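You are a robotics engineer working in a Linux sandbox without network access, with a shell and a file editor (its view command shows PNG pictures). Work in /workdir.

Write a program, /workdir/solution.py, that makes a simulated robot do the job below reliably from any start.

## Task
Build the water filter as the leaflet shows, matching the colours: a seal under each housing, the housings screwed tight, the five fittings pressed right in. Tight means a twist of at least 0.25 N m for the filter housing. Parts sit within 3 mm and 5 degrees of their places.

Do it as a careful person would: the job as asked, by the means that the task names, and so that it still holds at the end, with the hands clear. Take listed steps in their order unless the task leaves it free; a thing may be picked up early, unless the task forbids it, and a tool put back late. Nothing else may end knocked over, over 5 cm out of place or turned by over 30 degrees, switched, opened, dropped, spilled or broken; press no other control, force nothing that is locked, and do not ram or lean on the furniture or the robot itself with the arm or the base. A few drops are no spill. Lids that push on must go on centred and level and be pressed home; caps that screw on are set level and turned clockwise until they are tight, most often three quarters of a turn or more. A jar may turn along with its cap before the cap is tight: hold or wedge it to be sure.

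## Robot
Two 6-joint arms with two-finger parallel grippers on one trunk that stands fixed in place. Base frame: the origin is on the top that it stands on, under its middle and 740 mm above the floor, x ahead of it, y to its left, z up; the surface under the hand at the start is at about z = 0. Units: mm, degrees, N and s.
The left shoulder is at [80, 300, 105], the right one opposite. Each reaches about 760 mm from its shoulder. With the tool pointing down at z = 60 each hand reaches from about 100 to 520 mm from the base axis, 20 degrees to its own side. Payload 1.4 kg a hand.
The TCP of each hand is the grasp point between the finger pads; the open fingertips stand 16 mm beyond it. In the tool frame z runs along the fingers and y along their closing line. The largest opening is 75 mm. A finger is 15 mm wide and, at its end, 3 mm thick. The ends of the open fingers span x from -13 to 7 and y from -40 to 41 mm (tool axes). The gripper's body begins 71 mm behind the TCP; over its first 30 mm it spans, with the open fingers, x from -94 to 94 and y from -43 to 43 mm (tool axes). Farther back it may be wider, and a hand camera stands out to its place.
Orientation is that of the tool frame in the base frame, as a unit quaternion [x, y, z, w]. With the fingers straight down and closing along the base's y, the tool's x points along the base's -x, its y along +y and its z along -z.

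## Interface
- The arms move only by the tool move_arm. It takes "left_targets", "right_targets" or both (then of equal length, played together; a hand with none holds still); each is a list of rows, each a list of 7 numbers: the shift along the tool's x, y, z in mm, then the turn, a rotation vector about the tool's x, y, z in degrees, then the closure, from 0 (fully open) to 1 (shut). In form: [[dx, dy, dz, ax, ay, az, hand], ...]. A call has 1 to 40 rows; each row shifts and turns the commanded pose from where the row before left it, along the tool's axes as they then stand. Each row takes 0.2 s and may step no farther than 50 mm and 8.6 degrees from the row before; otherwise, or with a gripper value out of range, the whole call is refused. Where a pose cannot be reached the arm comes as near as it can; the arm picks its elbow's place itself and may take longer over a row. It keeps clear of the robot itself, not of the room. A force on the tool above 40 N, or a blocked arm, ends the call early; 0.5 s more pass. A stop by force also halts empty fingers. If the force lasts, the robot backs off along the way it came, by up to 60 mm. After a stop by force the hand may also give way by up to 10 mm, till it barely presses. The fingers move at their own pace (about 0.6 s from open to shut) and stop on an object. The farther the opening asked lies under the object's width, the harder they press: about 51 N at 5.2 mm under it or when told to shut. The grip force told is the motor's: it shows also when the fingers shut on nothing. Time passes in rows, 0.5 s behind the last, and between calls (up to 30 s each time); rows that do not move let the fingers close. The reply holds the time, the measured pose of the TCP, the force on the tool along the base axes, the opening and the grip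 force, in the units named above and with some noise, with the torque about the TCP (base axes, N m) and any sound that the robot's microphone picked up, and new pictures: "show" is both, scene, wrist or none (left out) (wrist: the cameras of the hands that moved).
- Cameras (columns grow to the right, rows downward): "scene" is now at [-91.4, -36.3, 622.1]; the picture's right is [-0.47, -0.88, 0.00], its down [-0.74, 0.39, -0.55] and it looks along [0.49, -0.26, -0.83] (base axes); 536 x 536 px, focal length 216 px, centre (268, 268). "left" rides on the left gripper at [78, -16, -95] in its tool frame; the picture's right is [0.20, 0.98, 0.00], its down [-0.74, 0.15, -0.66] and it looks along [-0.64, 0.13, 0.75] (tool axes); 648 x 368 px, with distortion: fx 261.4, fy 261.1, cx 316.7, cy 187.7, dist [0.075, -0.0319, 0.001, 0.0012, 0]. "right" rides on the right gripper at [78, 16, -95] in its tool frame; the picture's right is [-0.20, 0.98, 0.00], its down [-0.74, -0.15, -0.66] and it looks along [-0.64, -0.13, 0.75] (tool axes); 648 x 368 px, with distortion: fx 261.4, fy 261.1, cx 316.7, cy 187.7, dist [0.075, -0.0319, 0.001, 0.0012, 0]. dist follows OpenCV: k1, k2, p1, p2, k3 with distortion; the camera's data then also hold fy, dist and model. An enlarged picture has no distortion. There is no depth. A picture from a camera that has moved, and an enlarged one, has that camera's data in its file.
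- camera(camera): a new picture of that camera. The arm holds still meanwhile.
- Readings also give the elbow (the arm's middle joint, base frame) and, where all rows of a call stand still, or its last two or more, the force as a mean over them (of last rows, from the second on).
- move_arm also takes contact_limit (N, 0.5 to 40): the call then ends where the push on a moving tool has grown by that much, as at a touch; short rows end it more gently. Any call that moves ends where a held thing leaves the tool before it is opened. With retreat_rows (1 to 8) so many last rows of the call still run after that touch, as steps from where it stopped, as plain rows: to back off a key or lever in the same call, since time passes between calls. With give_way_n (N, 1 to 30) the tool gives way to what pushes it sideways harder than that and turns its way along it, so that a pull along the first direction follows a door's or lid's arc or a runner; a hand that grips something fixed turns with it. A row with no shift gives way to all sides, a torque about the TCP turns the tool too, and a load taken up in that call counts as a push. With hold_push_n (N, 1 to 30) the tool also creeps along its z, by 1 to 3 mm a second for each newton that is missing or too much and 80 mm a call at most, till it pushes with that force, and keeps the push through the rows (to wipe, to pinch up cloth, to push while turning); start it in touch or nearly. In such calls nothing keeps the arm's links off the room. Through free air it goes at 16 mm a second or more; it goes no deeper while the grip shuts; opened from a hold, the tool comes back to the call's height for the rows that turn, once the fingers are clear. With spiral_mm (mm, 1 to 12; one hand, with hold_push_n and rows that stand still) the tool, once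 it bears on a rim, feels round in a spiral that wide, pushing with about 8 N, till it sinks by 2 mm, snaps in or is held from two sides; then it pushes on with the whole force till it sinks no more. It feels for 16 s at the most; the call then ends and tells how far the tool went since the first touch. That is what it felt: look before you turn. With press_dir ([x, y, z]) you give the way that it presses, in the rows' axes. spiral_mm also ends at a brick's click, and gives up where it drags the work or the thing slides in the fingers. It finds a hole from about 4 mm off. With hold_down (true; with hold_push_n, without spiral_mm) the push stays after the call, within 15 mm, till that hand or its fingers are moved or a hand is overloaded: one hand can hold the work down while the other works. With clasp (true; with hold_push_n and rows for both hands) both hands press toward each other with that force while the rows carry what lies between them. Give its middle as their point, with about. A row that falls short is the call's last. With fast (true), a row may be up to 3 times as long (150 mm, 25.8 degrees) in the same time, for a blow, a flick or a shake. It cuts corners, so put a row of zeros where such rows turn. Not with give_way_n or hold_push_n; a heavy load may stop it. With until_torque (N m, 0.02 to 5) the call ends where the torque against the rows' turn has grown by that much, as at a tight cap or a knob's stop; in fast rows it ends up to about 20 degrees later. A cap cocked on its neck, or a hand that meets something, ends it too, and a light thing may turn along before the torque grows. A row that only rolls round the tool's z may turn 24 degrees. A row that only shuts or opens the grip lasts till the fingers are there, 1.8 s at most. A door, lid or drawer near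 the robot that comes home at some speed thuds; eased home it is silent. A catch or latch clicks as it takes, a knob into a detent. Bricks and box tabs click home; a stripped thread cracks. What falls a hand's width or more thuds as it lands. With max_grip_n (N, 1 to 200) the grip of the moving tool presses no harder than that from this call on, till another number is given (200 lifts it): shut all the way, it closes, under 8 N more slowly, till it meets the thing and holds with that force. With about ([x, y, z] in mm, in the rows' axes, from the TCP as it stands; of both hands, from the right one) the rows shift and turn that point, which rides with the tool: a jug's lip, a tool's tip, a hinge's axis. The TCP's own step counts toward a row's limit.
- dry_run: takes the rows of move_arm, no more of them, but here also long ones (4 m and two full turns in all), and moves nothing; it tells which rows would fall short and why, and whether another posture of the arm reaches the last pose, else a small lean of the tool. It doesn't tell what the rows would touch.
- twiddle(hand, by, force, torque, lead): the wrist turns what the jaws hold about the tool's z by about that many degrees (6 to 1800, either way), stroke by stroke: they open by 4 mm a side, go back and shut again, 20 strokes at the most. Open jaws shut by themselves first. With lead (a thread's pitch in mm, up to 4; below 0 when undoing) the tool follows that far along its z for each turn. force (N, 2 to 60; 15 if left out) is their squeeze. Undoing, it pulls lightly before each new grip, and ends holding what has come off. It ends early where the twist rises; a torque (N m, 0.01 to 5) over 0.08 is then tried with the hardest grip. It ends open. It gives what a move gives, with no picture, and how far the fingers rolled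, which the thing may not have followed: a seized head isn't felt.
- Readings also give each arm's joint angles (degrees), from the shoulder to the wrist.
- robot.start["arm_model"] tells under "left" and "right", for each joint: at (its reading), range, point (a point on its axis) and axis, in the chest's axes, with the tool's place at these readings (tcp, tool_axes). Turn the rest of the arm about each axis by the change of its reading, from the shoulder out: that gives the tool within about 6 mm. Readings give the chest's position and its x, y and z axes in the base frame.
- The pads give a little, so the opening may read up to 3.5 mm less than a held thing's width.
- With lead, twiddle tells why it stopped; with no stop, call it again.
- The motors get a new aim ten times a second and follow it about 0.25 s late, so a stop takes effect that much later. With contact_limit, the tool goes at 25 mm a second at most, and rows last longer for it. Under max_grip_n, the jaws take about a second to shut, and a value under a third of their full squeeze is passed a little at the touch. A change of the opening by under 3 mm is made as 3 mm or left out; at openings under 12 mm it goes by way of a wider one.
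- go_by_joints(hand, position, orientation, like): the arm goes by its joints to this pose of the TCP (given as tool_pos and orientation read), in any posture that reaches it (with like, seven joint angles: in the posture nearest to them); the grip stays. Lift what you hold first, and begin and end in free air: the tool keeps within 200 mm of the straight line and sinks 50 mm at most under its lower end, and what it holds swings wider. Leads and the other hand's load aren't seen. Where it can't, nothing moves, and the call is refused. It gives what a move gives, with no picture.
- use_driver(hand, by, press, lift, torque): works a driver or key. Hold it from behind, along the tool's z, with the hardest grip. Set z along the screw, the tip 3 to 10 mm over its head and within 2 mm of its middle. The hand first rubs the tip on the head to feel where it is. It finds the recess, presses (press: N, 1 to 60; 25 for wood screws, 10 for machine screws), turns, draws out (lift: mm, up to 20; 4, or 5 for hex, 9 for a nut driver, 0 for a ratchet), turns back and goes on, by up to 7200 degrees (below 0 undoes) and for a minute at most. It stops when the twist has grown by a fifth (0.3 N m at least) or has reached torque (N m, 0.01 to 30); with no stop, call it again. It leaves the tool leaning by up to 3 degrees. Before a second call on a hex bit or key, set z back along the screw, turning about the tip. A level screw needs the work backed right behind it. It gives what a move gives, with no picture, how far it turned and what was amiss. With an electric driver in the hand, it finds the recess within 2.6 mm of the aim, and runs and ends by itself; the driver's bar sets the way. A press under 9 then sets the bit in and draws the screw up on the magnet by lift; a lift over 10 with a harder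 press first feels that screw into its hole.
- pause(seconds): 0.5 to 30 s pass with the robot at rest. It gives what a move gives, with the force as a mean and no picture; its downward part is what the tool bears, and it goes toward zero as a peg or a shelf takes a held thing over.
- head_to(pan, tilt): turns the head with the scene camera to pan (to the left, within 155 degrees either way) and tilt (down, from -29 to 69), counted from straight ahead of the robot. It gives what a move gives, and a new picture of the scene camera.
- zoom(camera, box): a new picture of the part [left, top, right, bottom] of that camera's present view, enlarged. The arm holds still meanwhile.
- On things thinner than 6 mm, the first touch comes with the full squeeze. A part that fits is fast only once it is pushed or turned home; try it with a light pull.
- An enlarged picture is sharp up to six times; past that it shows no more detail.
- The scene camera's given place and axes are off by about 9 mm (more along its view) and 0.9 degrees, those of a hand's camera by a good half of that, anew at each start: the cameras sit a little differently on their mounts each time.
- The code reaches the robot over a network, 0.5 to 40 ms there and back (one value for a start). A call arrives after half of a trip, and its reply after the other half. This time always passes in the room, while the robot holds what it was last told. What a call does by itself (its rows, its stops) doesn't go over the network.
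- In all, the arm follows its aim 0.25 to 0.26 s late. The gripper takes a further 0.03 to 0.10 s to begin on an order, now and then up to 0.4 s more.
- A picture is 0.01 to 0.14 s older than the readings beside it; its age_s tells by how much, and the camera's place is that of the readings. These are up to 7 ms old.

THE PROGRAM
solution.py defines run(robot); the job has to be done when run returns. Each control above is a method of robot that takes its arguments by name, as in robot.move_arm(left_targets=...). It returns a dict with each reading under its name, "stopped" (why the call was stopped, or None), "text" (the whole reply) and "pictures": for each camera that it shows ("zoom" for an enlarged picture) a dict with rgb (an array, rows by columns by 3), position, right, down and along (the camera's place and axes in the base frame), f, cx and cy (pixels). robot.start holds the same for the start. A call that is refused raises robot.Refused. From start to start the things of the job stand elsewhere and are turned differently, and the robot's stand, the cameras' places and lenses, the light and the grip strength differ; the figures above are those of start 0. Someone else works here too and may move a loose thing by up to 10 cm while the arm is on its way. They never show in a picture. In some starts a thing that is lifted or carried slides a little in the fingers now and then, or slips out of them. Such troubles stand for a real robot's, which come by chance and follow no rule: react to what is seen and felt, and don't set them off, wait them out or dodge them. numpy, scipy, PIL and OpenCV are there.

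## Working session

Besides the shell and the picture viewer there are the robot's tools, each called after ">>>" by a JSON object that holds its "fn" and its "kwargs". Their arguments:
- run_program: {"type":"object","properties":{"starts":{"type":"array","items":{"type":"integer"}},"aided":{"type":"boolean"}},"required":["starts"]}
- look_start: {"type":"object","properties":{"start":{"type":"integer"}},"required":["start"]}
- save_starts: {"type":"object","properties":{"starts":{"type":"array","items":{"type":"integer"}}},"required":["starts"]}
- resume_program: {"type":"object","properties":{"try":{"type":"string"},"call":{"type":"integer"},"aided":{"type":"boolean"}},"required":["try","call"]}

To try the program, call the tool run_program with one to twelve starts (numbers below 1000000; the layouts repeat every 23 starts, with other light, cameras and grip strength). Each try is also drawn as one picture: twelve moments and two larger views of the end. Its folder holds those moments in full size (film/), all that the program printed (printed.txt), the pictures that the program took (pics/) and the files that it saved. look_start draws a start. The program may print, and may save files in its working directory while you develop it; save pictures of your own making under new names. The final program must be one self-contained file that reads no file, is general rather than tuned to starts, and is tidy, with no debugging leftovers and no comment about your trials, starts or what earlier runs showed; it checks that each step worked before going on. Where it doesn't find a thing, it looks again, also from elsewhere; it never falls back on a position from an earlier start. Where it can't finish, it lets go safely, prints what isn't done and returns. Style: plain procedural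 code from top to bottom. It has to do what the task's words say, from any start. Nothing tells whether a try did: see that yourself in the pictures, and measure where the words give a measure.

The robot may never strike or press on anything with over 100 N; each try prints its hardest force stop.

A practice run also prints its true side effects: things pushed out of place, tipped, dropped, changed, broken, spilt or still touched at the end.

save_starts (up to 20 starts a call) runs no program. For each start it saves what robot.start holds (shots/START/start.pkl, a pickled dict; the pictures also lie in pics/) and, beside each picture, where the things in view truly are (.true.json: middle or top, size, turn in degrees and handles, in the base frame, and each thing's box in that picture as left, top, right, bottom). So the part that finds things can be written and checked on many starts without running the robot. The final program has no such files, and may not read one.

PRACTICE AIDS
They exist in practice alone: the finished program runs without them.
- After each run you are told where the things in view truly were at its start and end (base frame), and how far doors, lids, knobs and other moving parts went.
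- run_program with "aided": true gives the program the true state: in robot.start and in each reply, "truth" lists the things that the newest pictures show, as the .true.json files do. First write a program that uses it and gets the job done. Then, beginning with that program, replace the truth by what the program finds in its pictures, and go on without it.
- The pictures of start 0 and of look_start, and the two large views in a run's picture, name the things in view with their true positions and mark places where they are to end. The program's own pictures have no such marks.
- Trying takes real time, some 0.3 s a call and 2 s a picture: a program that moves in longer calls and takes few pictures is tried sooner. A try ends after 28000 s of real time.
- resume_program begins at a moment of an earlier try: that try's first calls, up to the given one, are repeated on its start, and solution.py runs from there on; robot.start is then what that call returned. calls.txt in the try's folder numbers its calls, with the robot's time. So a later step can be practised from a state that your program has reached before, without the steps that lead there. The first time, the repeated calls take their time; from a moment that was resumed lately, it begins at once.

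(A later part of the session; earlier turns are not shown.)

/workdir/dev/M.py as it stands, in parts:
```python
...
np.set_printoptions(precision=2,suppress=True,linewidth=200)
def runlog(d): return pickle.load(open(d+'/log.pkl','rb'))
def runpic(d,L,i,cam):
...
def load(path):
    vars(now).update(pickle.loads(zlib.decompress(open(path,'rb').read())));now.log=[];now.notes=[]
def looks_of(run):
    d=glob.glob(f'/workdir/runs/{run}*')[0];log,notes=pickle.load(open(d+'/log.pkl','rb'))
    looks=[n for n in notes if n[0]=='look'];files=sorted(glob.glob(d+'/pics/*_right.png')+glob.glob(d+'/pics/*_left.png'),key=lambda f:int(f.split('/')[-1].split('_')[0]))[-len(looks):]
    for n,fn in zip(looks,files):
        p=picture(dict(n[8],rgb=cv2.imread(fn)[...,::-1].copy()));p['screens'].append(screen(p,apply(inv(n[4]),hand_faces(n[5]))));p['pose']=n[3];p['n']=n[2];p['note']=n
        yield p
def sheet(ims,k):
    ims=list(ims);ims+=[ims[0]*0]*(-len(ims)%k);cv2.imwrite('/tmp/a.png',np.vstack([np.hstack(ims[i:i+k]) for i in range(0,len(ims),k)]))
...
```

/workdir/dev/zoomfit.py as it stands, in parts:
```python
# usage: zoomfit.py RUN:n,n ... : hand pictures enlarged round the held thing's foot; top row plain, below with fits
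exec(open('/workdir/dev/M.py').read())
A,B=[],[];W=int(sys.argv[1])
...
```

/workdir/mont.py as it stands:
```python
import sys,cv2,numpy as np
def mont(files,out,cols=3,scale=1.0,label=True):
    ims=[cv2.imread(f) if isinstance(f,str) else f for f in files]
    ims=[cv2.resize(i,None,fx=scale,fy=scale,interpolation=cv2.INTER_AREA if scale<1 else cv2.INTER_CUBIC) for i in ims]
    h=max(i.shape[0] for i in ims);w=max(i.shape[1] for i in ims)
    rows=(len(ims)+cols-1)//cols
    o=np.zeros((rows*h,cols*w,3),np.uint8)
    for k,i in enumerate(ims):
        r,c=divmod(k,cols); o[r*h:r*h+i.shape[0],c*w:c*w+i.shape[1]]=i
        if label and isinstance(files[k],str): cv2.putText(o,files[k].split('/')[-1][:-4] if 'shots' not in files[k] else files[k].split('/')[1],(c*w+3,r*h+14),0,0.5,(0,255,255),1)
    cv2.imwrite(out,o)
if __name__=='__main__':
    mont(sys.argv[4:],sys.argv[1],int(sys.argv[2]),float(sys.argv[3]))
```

```bash
cd /workdir && f() { n=$(grep -n "$2" runs/048_start$1/trace.txt | head -1 | cut -d: -f1); tail -n +$n runs/048_start$1/trace.txt | grep -vE "^   at|drift" | sed 's/\[ */[/g; s/  */ /g' | sed -n "$3"p | cut -c1-170; echo; }; f 55 "held bung" 60,82;  f 56 "done bung" 30,60 | grep -v search | head -12; python dev/zoomfit.py 140 048_start55:708,713,723,729,751,830; cp /tmp/a.png /tmp/b.png; cat > dev/pics.py <<'EOF'
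# usage: pics.py RUN:n,n ... : plain hand pictures
exec(open('/workdir/dev/M.py').read())
ims=[]
for a in sys.argv[1:]:
    run,ns=a.split(':');d=glob.glob(f'/workdir/runs/{run}*')[0];log,notes=pickle.load(open(d+'/log.pkl','rb'))
    looks=[n for n in notes if n[0]=='look'];files=sorted(glob.glob(d+'/pics/*_right.png')+glob.glob(d+'/pics/*_left.png'),key=lambda f:int(f.split('/')[-1].split('_')[0]))[-len(looks):]
    for want in ns.split(','):
        n,fn=min(zip(looks,files),key=lambda x:abs(x[0][2]-int(want)))
        im=np.clip(cv2.imread(fn)*1.3,0,255).astype(np.uint8);cv2.putText(im,f'{run[-2:]}:{n[2]} {n[1]}',(5,20),0,.6,(0,0,255),2);ims.append(im)
sheet(ims,min(len(ims),3 if len(ims)!=4 else 2))
EOF
python dev/pics.py 048_start56:651,656,667 048_start55:713,729,830
```

```text
 push 820 16 False [-1.6 3.6 -2. ] [-3.5 1.2 24.5]
 push 821 20 False [-1.2 5.4 0.8] [-3.4 -0.6 23. ]
 push 822 25 False [-1.7 6.1 1.9] [-3.7 0.4 26.5]
 push 823 30 False [-2.1 6. 2.2] [-4.3 1.2 29. ]
 push 824 34 False [-2.3 6. 2.2] [-2.8 2.2 29.8]
 push 825 38 False [-2.5 6.1 2.2] [-2.1 1.1 33.6]
 measured 829 0.31 base 0.55 [0. 0. -1.9 -0. 0. -139.4] True
 measured 831 0.21 base 0.76 [0. -0. -1.5 -0. 0. -143.2] True
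 measured 833 0.23 base 0.76 [0. -0. -0.9 0. 0. -140.9] True
 measured 835 0.16 base 0.65 [-0. -0. 5. -0. 0. -140.5] True
Setback: the bung is not pressed home
PRESS 835 13.9 right [-0. 0. -1.] [0. 0. 35.]
 push 841 16 False [-0.8 1.2 -3.3] [-0.4 0. 20.9]
 push 842 20 False [-0.7 3.2 -0.6] [-0.3 1.8 24.2]
 push 843 25 False [-0.7 3.3 -0.1] [-1.5 1.6 28.6]
 push 844 30 False [-1.4 3.4 0.2] [-2. 0.5 33.3]
 push 845 33 False [-1.8 3.6 0.4] [-3.8 1.6 36. ]
 measured 849 0.41 base 0.54 [0. -0. -2. -0. -0. -136.2] True
 measured 851 0.28 base 0.71 [-0. -0. 4.6 -0. -0. -141.3] True
 measured 853 0.18 base 0.77 [-0.1 -0.1 11.8 -0. -0.1 -144.1] True
 measured 855 0.14 base 0.74 [-0. -0. 5.8 -0. -0. -143.9] True
Setback: the bung is not pressed home
PRESS 856 15.1 left [0.2 0. -1. ] [-3.8 0. 27.7]

Setback: no gauge is to be found
 found 756 gauge 0.67 [602.1 -606.4 13.1] [0.5 0.7 0.5]
Setback: the gauge cannot be reached
Setback: the gauge cannot be reached
Setback: the gauge cannot be reached
Setback: the gauge cannot be reached
Setback: the gauge cannot be reached
Setback: the gauge cannot be reached
Setback: the gauge cannot be reached
Setback: the gauge cannot be reached
Setback: the gauge cannot be reached
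Setback: the gauge cannot be reached
```

View /tmp/a.png

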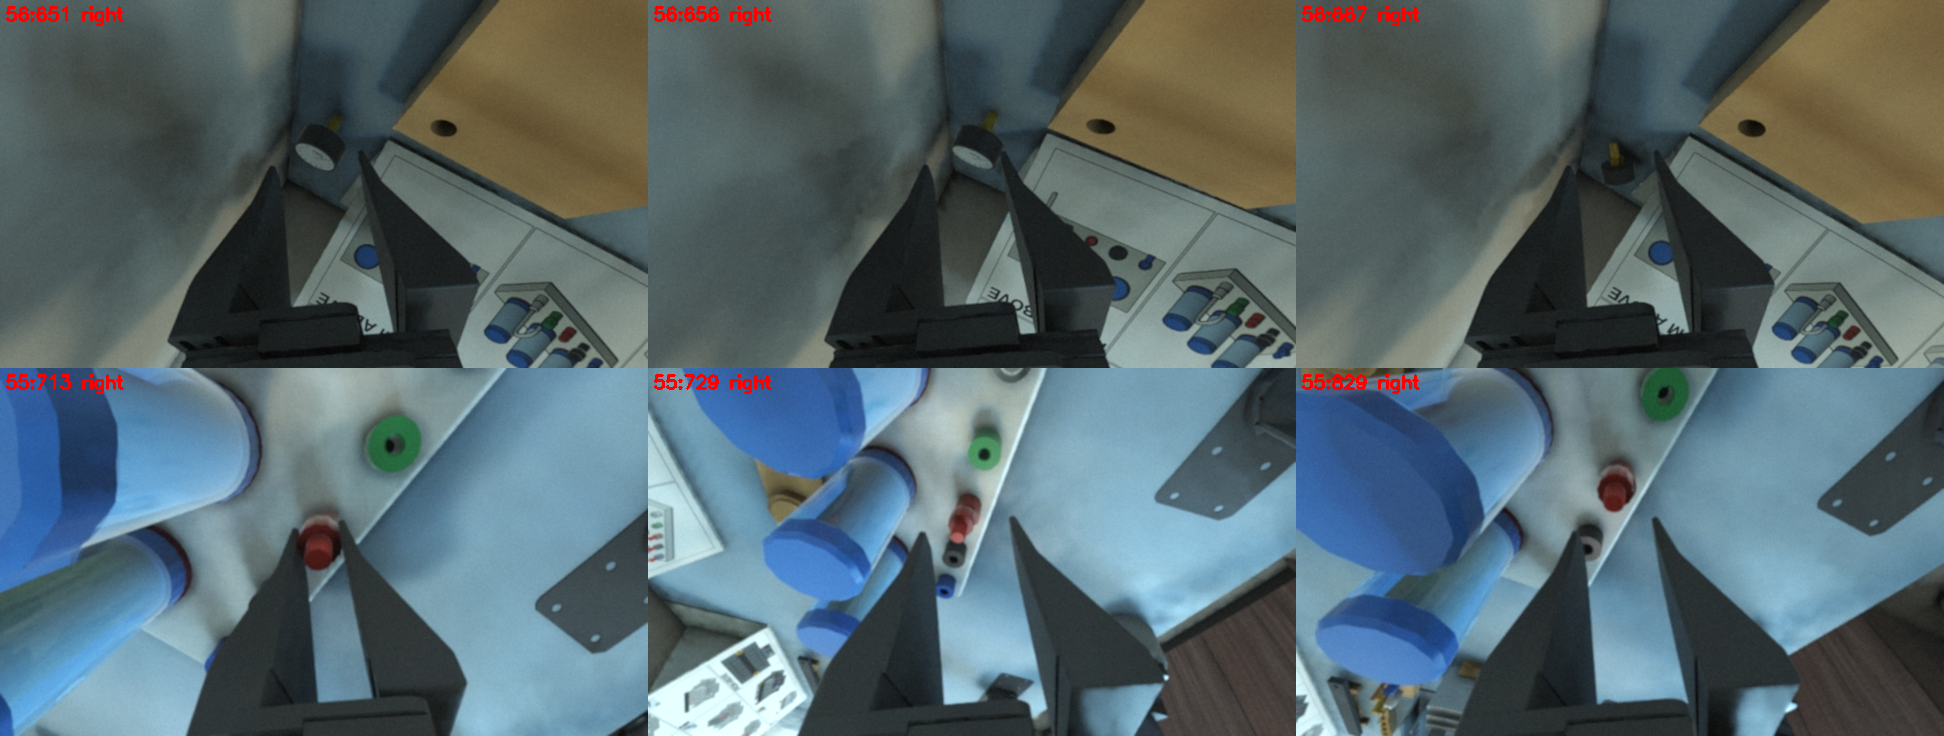

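View /tmp/b.png

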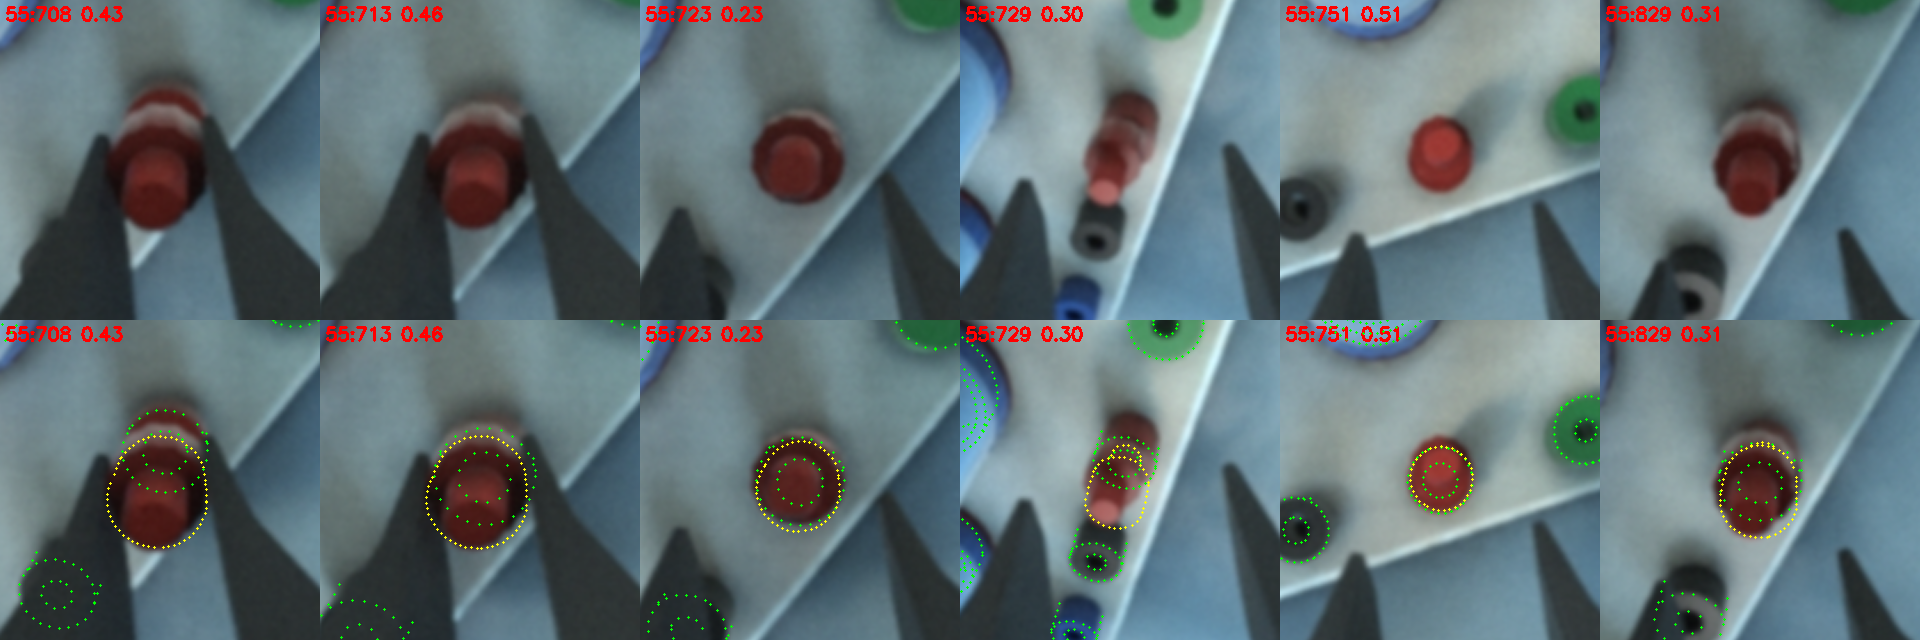

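```bash
cd /workdir && n=$(grep -n "held bung" runs/048_start55/trace.txt | head -1 | cut -d: -f1); head -$n runs/048_start55/trace.txt | grep -E "bung|held|grip|LAY" | tail -16 | sed 's/\[ */[/g; s/  */ /g' | cut -c1-170; cat dev/reseen.py | head -30
```

```text
 held 570 0.75 [0. -0.2 0.4] 0.5 54.9
 held 575 0.76 [0.2 0. -0.2] 0.1 54.9
 held 579 0.73 [0.2 0.1 -0.1] 0.5 54.6
PLAN 677 bung 11.8 left [506.9 -146. 10. ] relay [0.7 0. -0.7] [-17.7 0. 27.7] [0 0 -28]
 seen 683 bung 1.01 0.99 [508.2 -149.5 7. ] [1.3 -3.6 -3. ] [-0.2 1. 0. ] -2.9
 grip 686 19.5 20.5 [-0.2 0.2 -0.9] [-3.2 2.9 -0.2]
 held 688 0.34 [-0.2 -0.1 -0.6] 0.1 19.5
 LAY 688 8.5 [418.5 0.2 0. ] [0. 0. 1.]
 held 690 0.64 [0.5 -0.2 -1. ] 0.4 19.5
 seen 694 bung 0.98 1.00 [440.2 43.6 3.1] [21.7 43.5 -12.9] [0. 0. 1.] -12.9
PLAN 695 bung 2.5 right [440.2 43.6 16. ] [0.3 0. -0.9] [-8.6 0. 36. ] [0 0 -28]
 seen 699 bung 0.98 1.00 [443. 43.1 7.5] [2.8 -0.5 -8.5] [0. 0.1 1. ] -8.7
 grip 703 20.1 20.5 [-0.1 0.6 0.9] [1.9 1.6 2.3]
 held 705 0.45 [-0.9 -0.8 -0.9] 0.4 20.1
SEAT 705 bung 2.3 225
== 705 held bung cpu 159 t 1463
# re-runs the candidates for a kind on recorded pictures: reseen.py RUN:kind:n,n ...
exec(open('/workdir/dev/M.py').read());cv2.setNumThreads(1)
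ims=[]
for a in sys.argv[1:]:
    run,kind,ns=a.split(':');ns=[int(n) for n in ns.split(',')]
    d=glob.glob(f'/workdir/runs/{run}*')[0];log,notes=pickle.load(open(d+'/log.pkl','rb'))
    looks=[n for n in notes if n[0]=='look'];files=sorted(glob.glob(d+'/pics/*_right.png')+glob.glob(d+'/pics/*_left.png'),key=lambda f:int(f.split('/')[-1].split('_')[0]))[-len(looks):]
    for want in ns:
        n,fn=min(zip(looks,files),key=lambda x:abs(x[0][2]-want));at_clean(run,n[2])
        p=picture(dict(n[8],rgb=cv2.imread(fn)[...,::-1].copy()));p['pose']=n[3];faces=apply(inv(n[4]),hand_faces(n[5]));p['screens'].append(screen(p,faces))
        for uv in pixel(p, faces[faces[..., 2].min(1) > 5]): cv2.fillConvexPoly(p['known'], np.round(uv).astype(np.int32), 1)
        p['known'] &= p['label'] == COLOURS.index('black')
        now.things=[t for t in now.things if t.pose is not None and (t.kind!=kind or t.seat)]
        for t in now.things: account_for(p,t.kind,t.pose)
        account_for(p,'base',now.base);now.hints=[(kind,n[3][:3,3]*[1,1,0],110)];t0=time.time();txt='';allf=[]
        for fits in candidates(kind,p,n[3][:3,3],420):
            fits=[f for f in best_first(fits) if plausible(kind,f[1])];allf+=fits
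            txt+=' | '+' '.join('%.2f'%s+str(apply(T,SHAPES[kind]['centre']).round().astype(int))+'%.2f'%T[2,2] for s,T in fits[:2])
        print(run[-2:],n[2],'%.1fs'%(time.time()-t0),txt.replace('  ',' '))
        if allf:
            s,T=best_first(allf)[0];im=crop(p,SHAPES[kind],inv(p['pose'])@T,240,pad=2);cv2.putText(im,f'{run[-2:]}:{n[2]} {s:.2f}',(5,20),0,.6,(0,0,255),2);ims.append(im)
if ims: sheet(ims,min(len(ims),7))
```

```bash
cd /workdir && f() { n=$(grep -n "$2" runs/048_start$1/trace.txt | head -1 | cut -d: -f1); tail -n +$n runs/048_start$1/trace.txt | grep -vE "^   at|drift" | sed 's/\[ */[/g; s/  */ /g' | sed -n "$3"p | cut -c1-170; echo; }; f 47 "done bung" 1,32; grep -n "found.*gauge" runs/048_start47/trace.txt; python dev/pics.py 048_start47:$(grep -A30 "done bung" runs/048_start47/trace.txt | grep -E "seen|held" | head -6 | awk '{print $2}' | paste -sd,)
```

```text
== 689 done bung cpu 201 t 1450
PLAN 690 gauge 50.1 left [142. -363.8 18.1] relay odd [-0.7 -0.7 -0.3] [15.8 18.5 27.6] [0 0 -40]
 seen 696 gauge 1.04 0.94 [142.3 -368.6 22.1] [0.4 -4.8 4. ] [0. -0. 1.] 3.5
Setback: the gauge cannot be reached
PLAN 699 gauge 71.7 left [142.3 -368.6 18.5] relay odd [-0.7 -0.7 -0.3] [16.3 26.1 26. ] [0 0 -40]
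 seen 701 gauge 1.03 0.94 [143.9 -367.2 22.6] [1.6 1.4 4. ] [0. -0. 1.] 4.1
PLAN 702 gauge 78.7 right [143.9 -367.2 18.5] relay odd [-0.4 -0.1 -0.9] [27.6 3. 34.2] [0 0 -40]
 seen 706 gauge 0.90 0.85 [144.6 -363.6 17.6] [0.7 3.7 -0.9] [0. 0. 1.] -0.9
PLAN 707 gauge 61.3 right [144.6 -363.6 18.5] relay odd [-0.2 -0. -1. ] [12.7 -0.9 44.9] [0 0 -40]
 seen 711 gauge 0.92 0.86 [144.6 -363.8 17.3] [0. -0.3 -1.2] [0. 0. 1.] -1.2
PLAN 712 gauge 48.7 left [144.6 -363.8 18.5] relay odd [-0.7 -0.6 -0.4] [16.4 17.8 29.7] [0 0 -40]
 seen 715 gauge 1.03 0.96 [143.7 -368.4 22.1] [-0.9 -4.6 3.6] [0. -0. 1.] 3.6
 at 718 [-1.6 -1. -5. ] [-1.5 6.6 0.3]
 grip 719 12.1 31.554234 [-9.7 -5.6 -2.9] [0.5 -0.7 1.5]
 held 721 0.09 [-0.8 -0.7 0.2] 3.8 10.9
 LAY 721 12.1 [186.8 -172.2 17. ] [-0.9 0.4 0. ]
 held 725 0.01 [0.6 0.6 0.2] 1.3 3.1
Setback: the gauge has slipped out
 found 735 gauge 0.55 [141.3 -434. 16.7] [-0.9 0.5 -0. ]
PLAN 735 gauge 77.5 right [141.3 -434. 16.7] relay odd [0.8 0.5 0.1] [-43.4 -16.9 14.4] [0 0 -40]
 seen 738 gauge 0.70 0.84 [143.7 -436.6 12.8] [2.4 -2.6 -3.9] [-0.9 0.5 0. ] -4.2
PLAN 739 gauge 76.4 right [143.7 -436.6 17. ] relay odd [0.8 0.5 0.1] [-45.2 -17. 15.9] [0 0 -40]
 seen 743 gauge 0.75 0.84 [142.8 -435.5 15.9] [-0.8 1.1 -1.1] [-0.9 0.5 0. ] -1.1
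PLAN 744 gauge 74.3 right [142.8 -435.5 17. ] relay odd [0.8 0.6 0.2] [-38.2 -18.1 15.9] [0 0 -40]
 seen 748 gauge 0.64 0.82 [142.6 -435.4 16.3] [-0.2 0.1 -0.7] [-0.9 0.5 0. ] -0.7
PLAN 749 gauge 91.1 right [142.6 -435.4 16.9] relay odd [0.9 0.5 -0.1] [-7.1 -16.9 12.1] [0 0 -40]
 seen 753 gauge 0.76 0.87 [143.5 -436.7 13.5] [1. -1.3 -3.4] [-0.9 0.5 0. ] -3.4
Setback: the gauge cannot be reached
Setback: the gauge cannot be reached
Setback: the gauge cannot be reached
Setback: the gauge cannot be reached
Setback: the gauge cannot be reached

52:  found 78 gauge 0.70 [ 142.  -363.8   18.1] [-0. -0.  1.]
495:  found 735 gauge 0.55 [ 141.3 -434.    16.7] [-0.9  0.5 -0. ]
```

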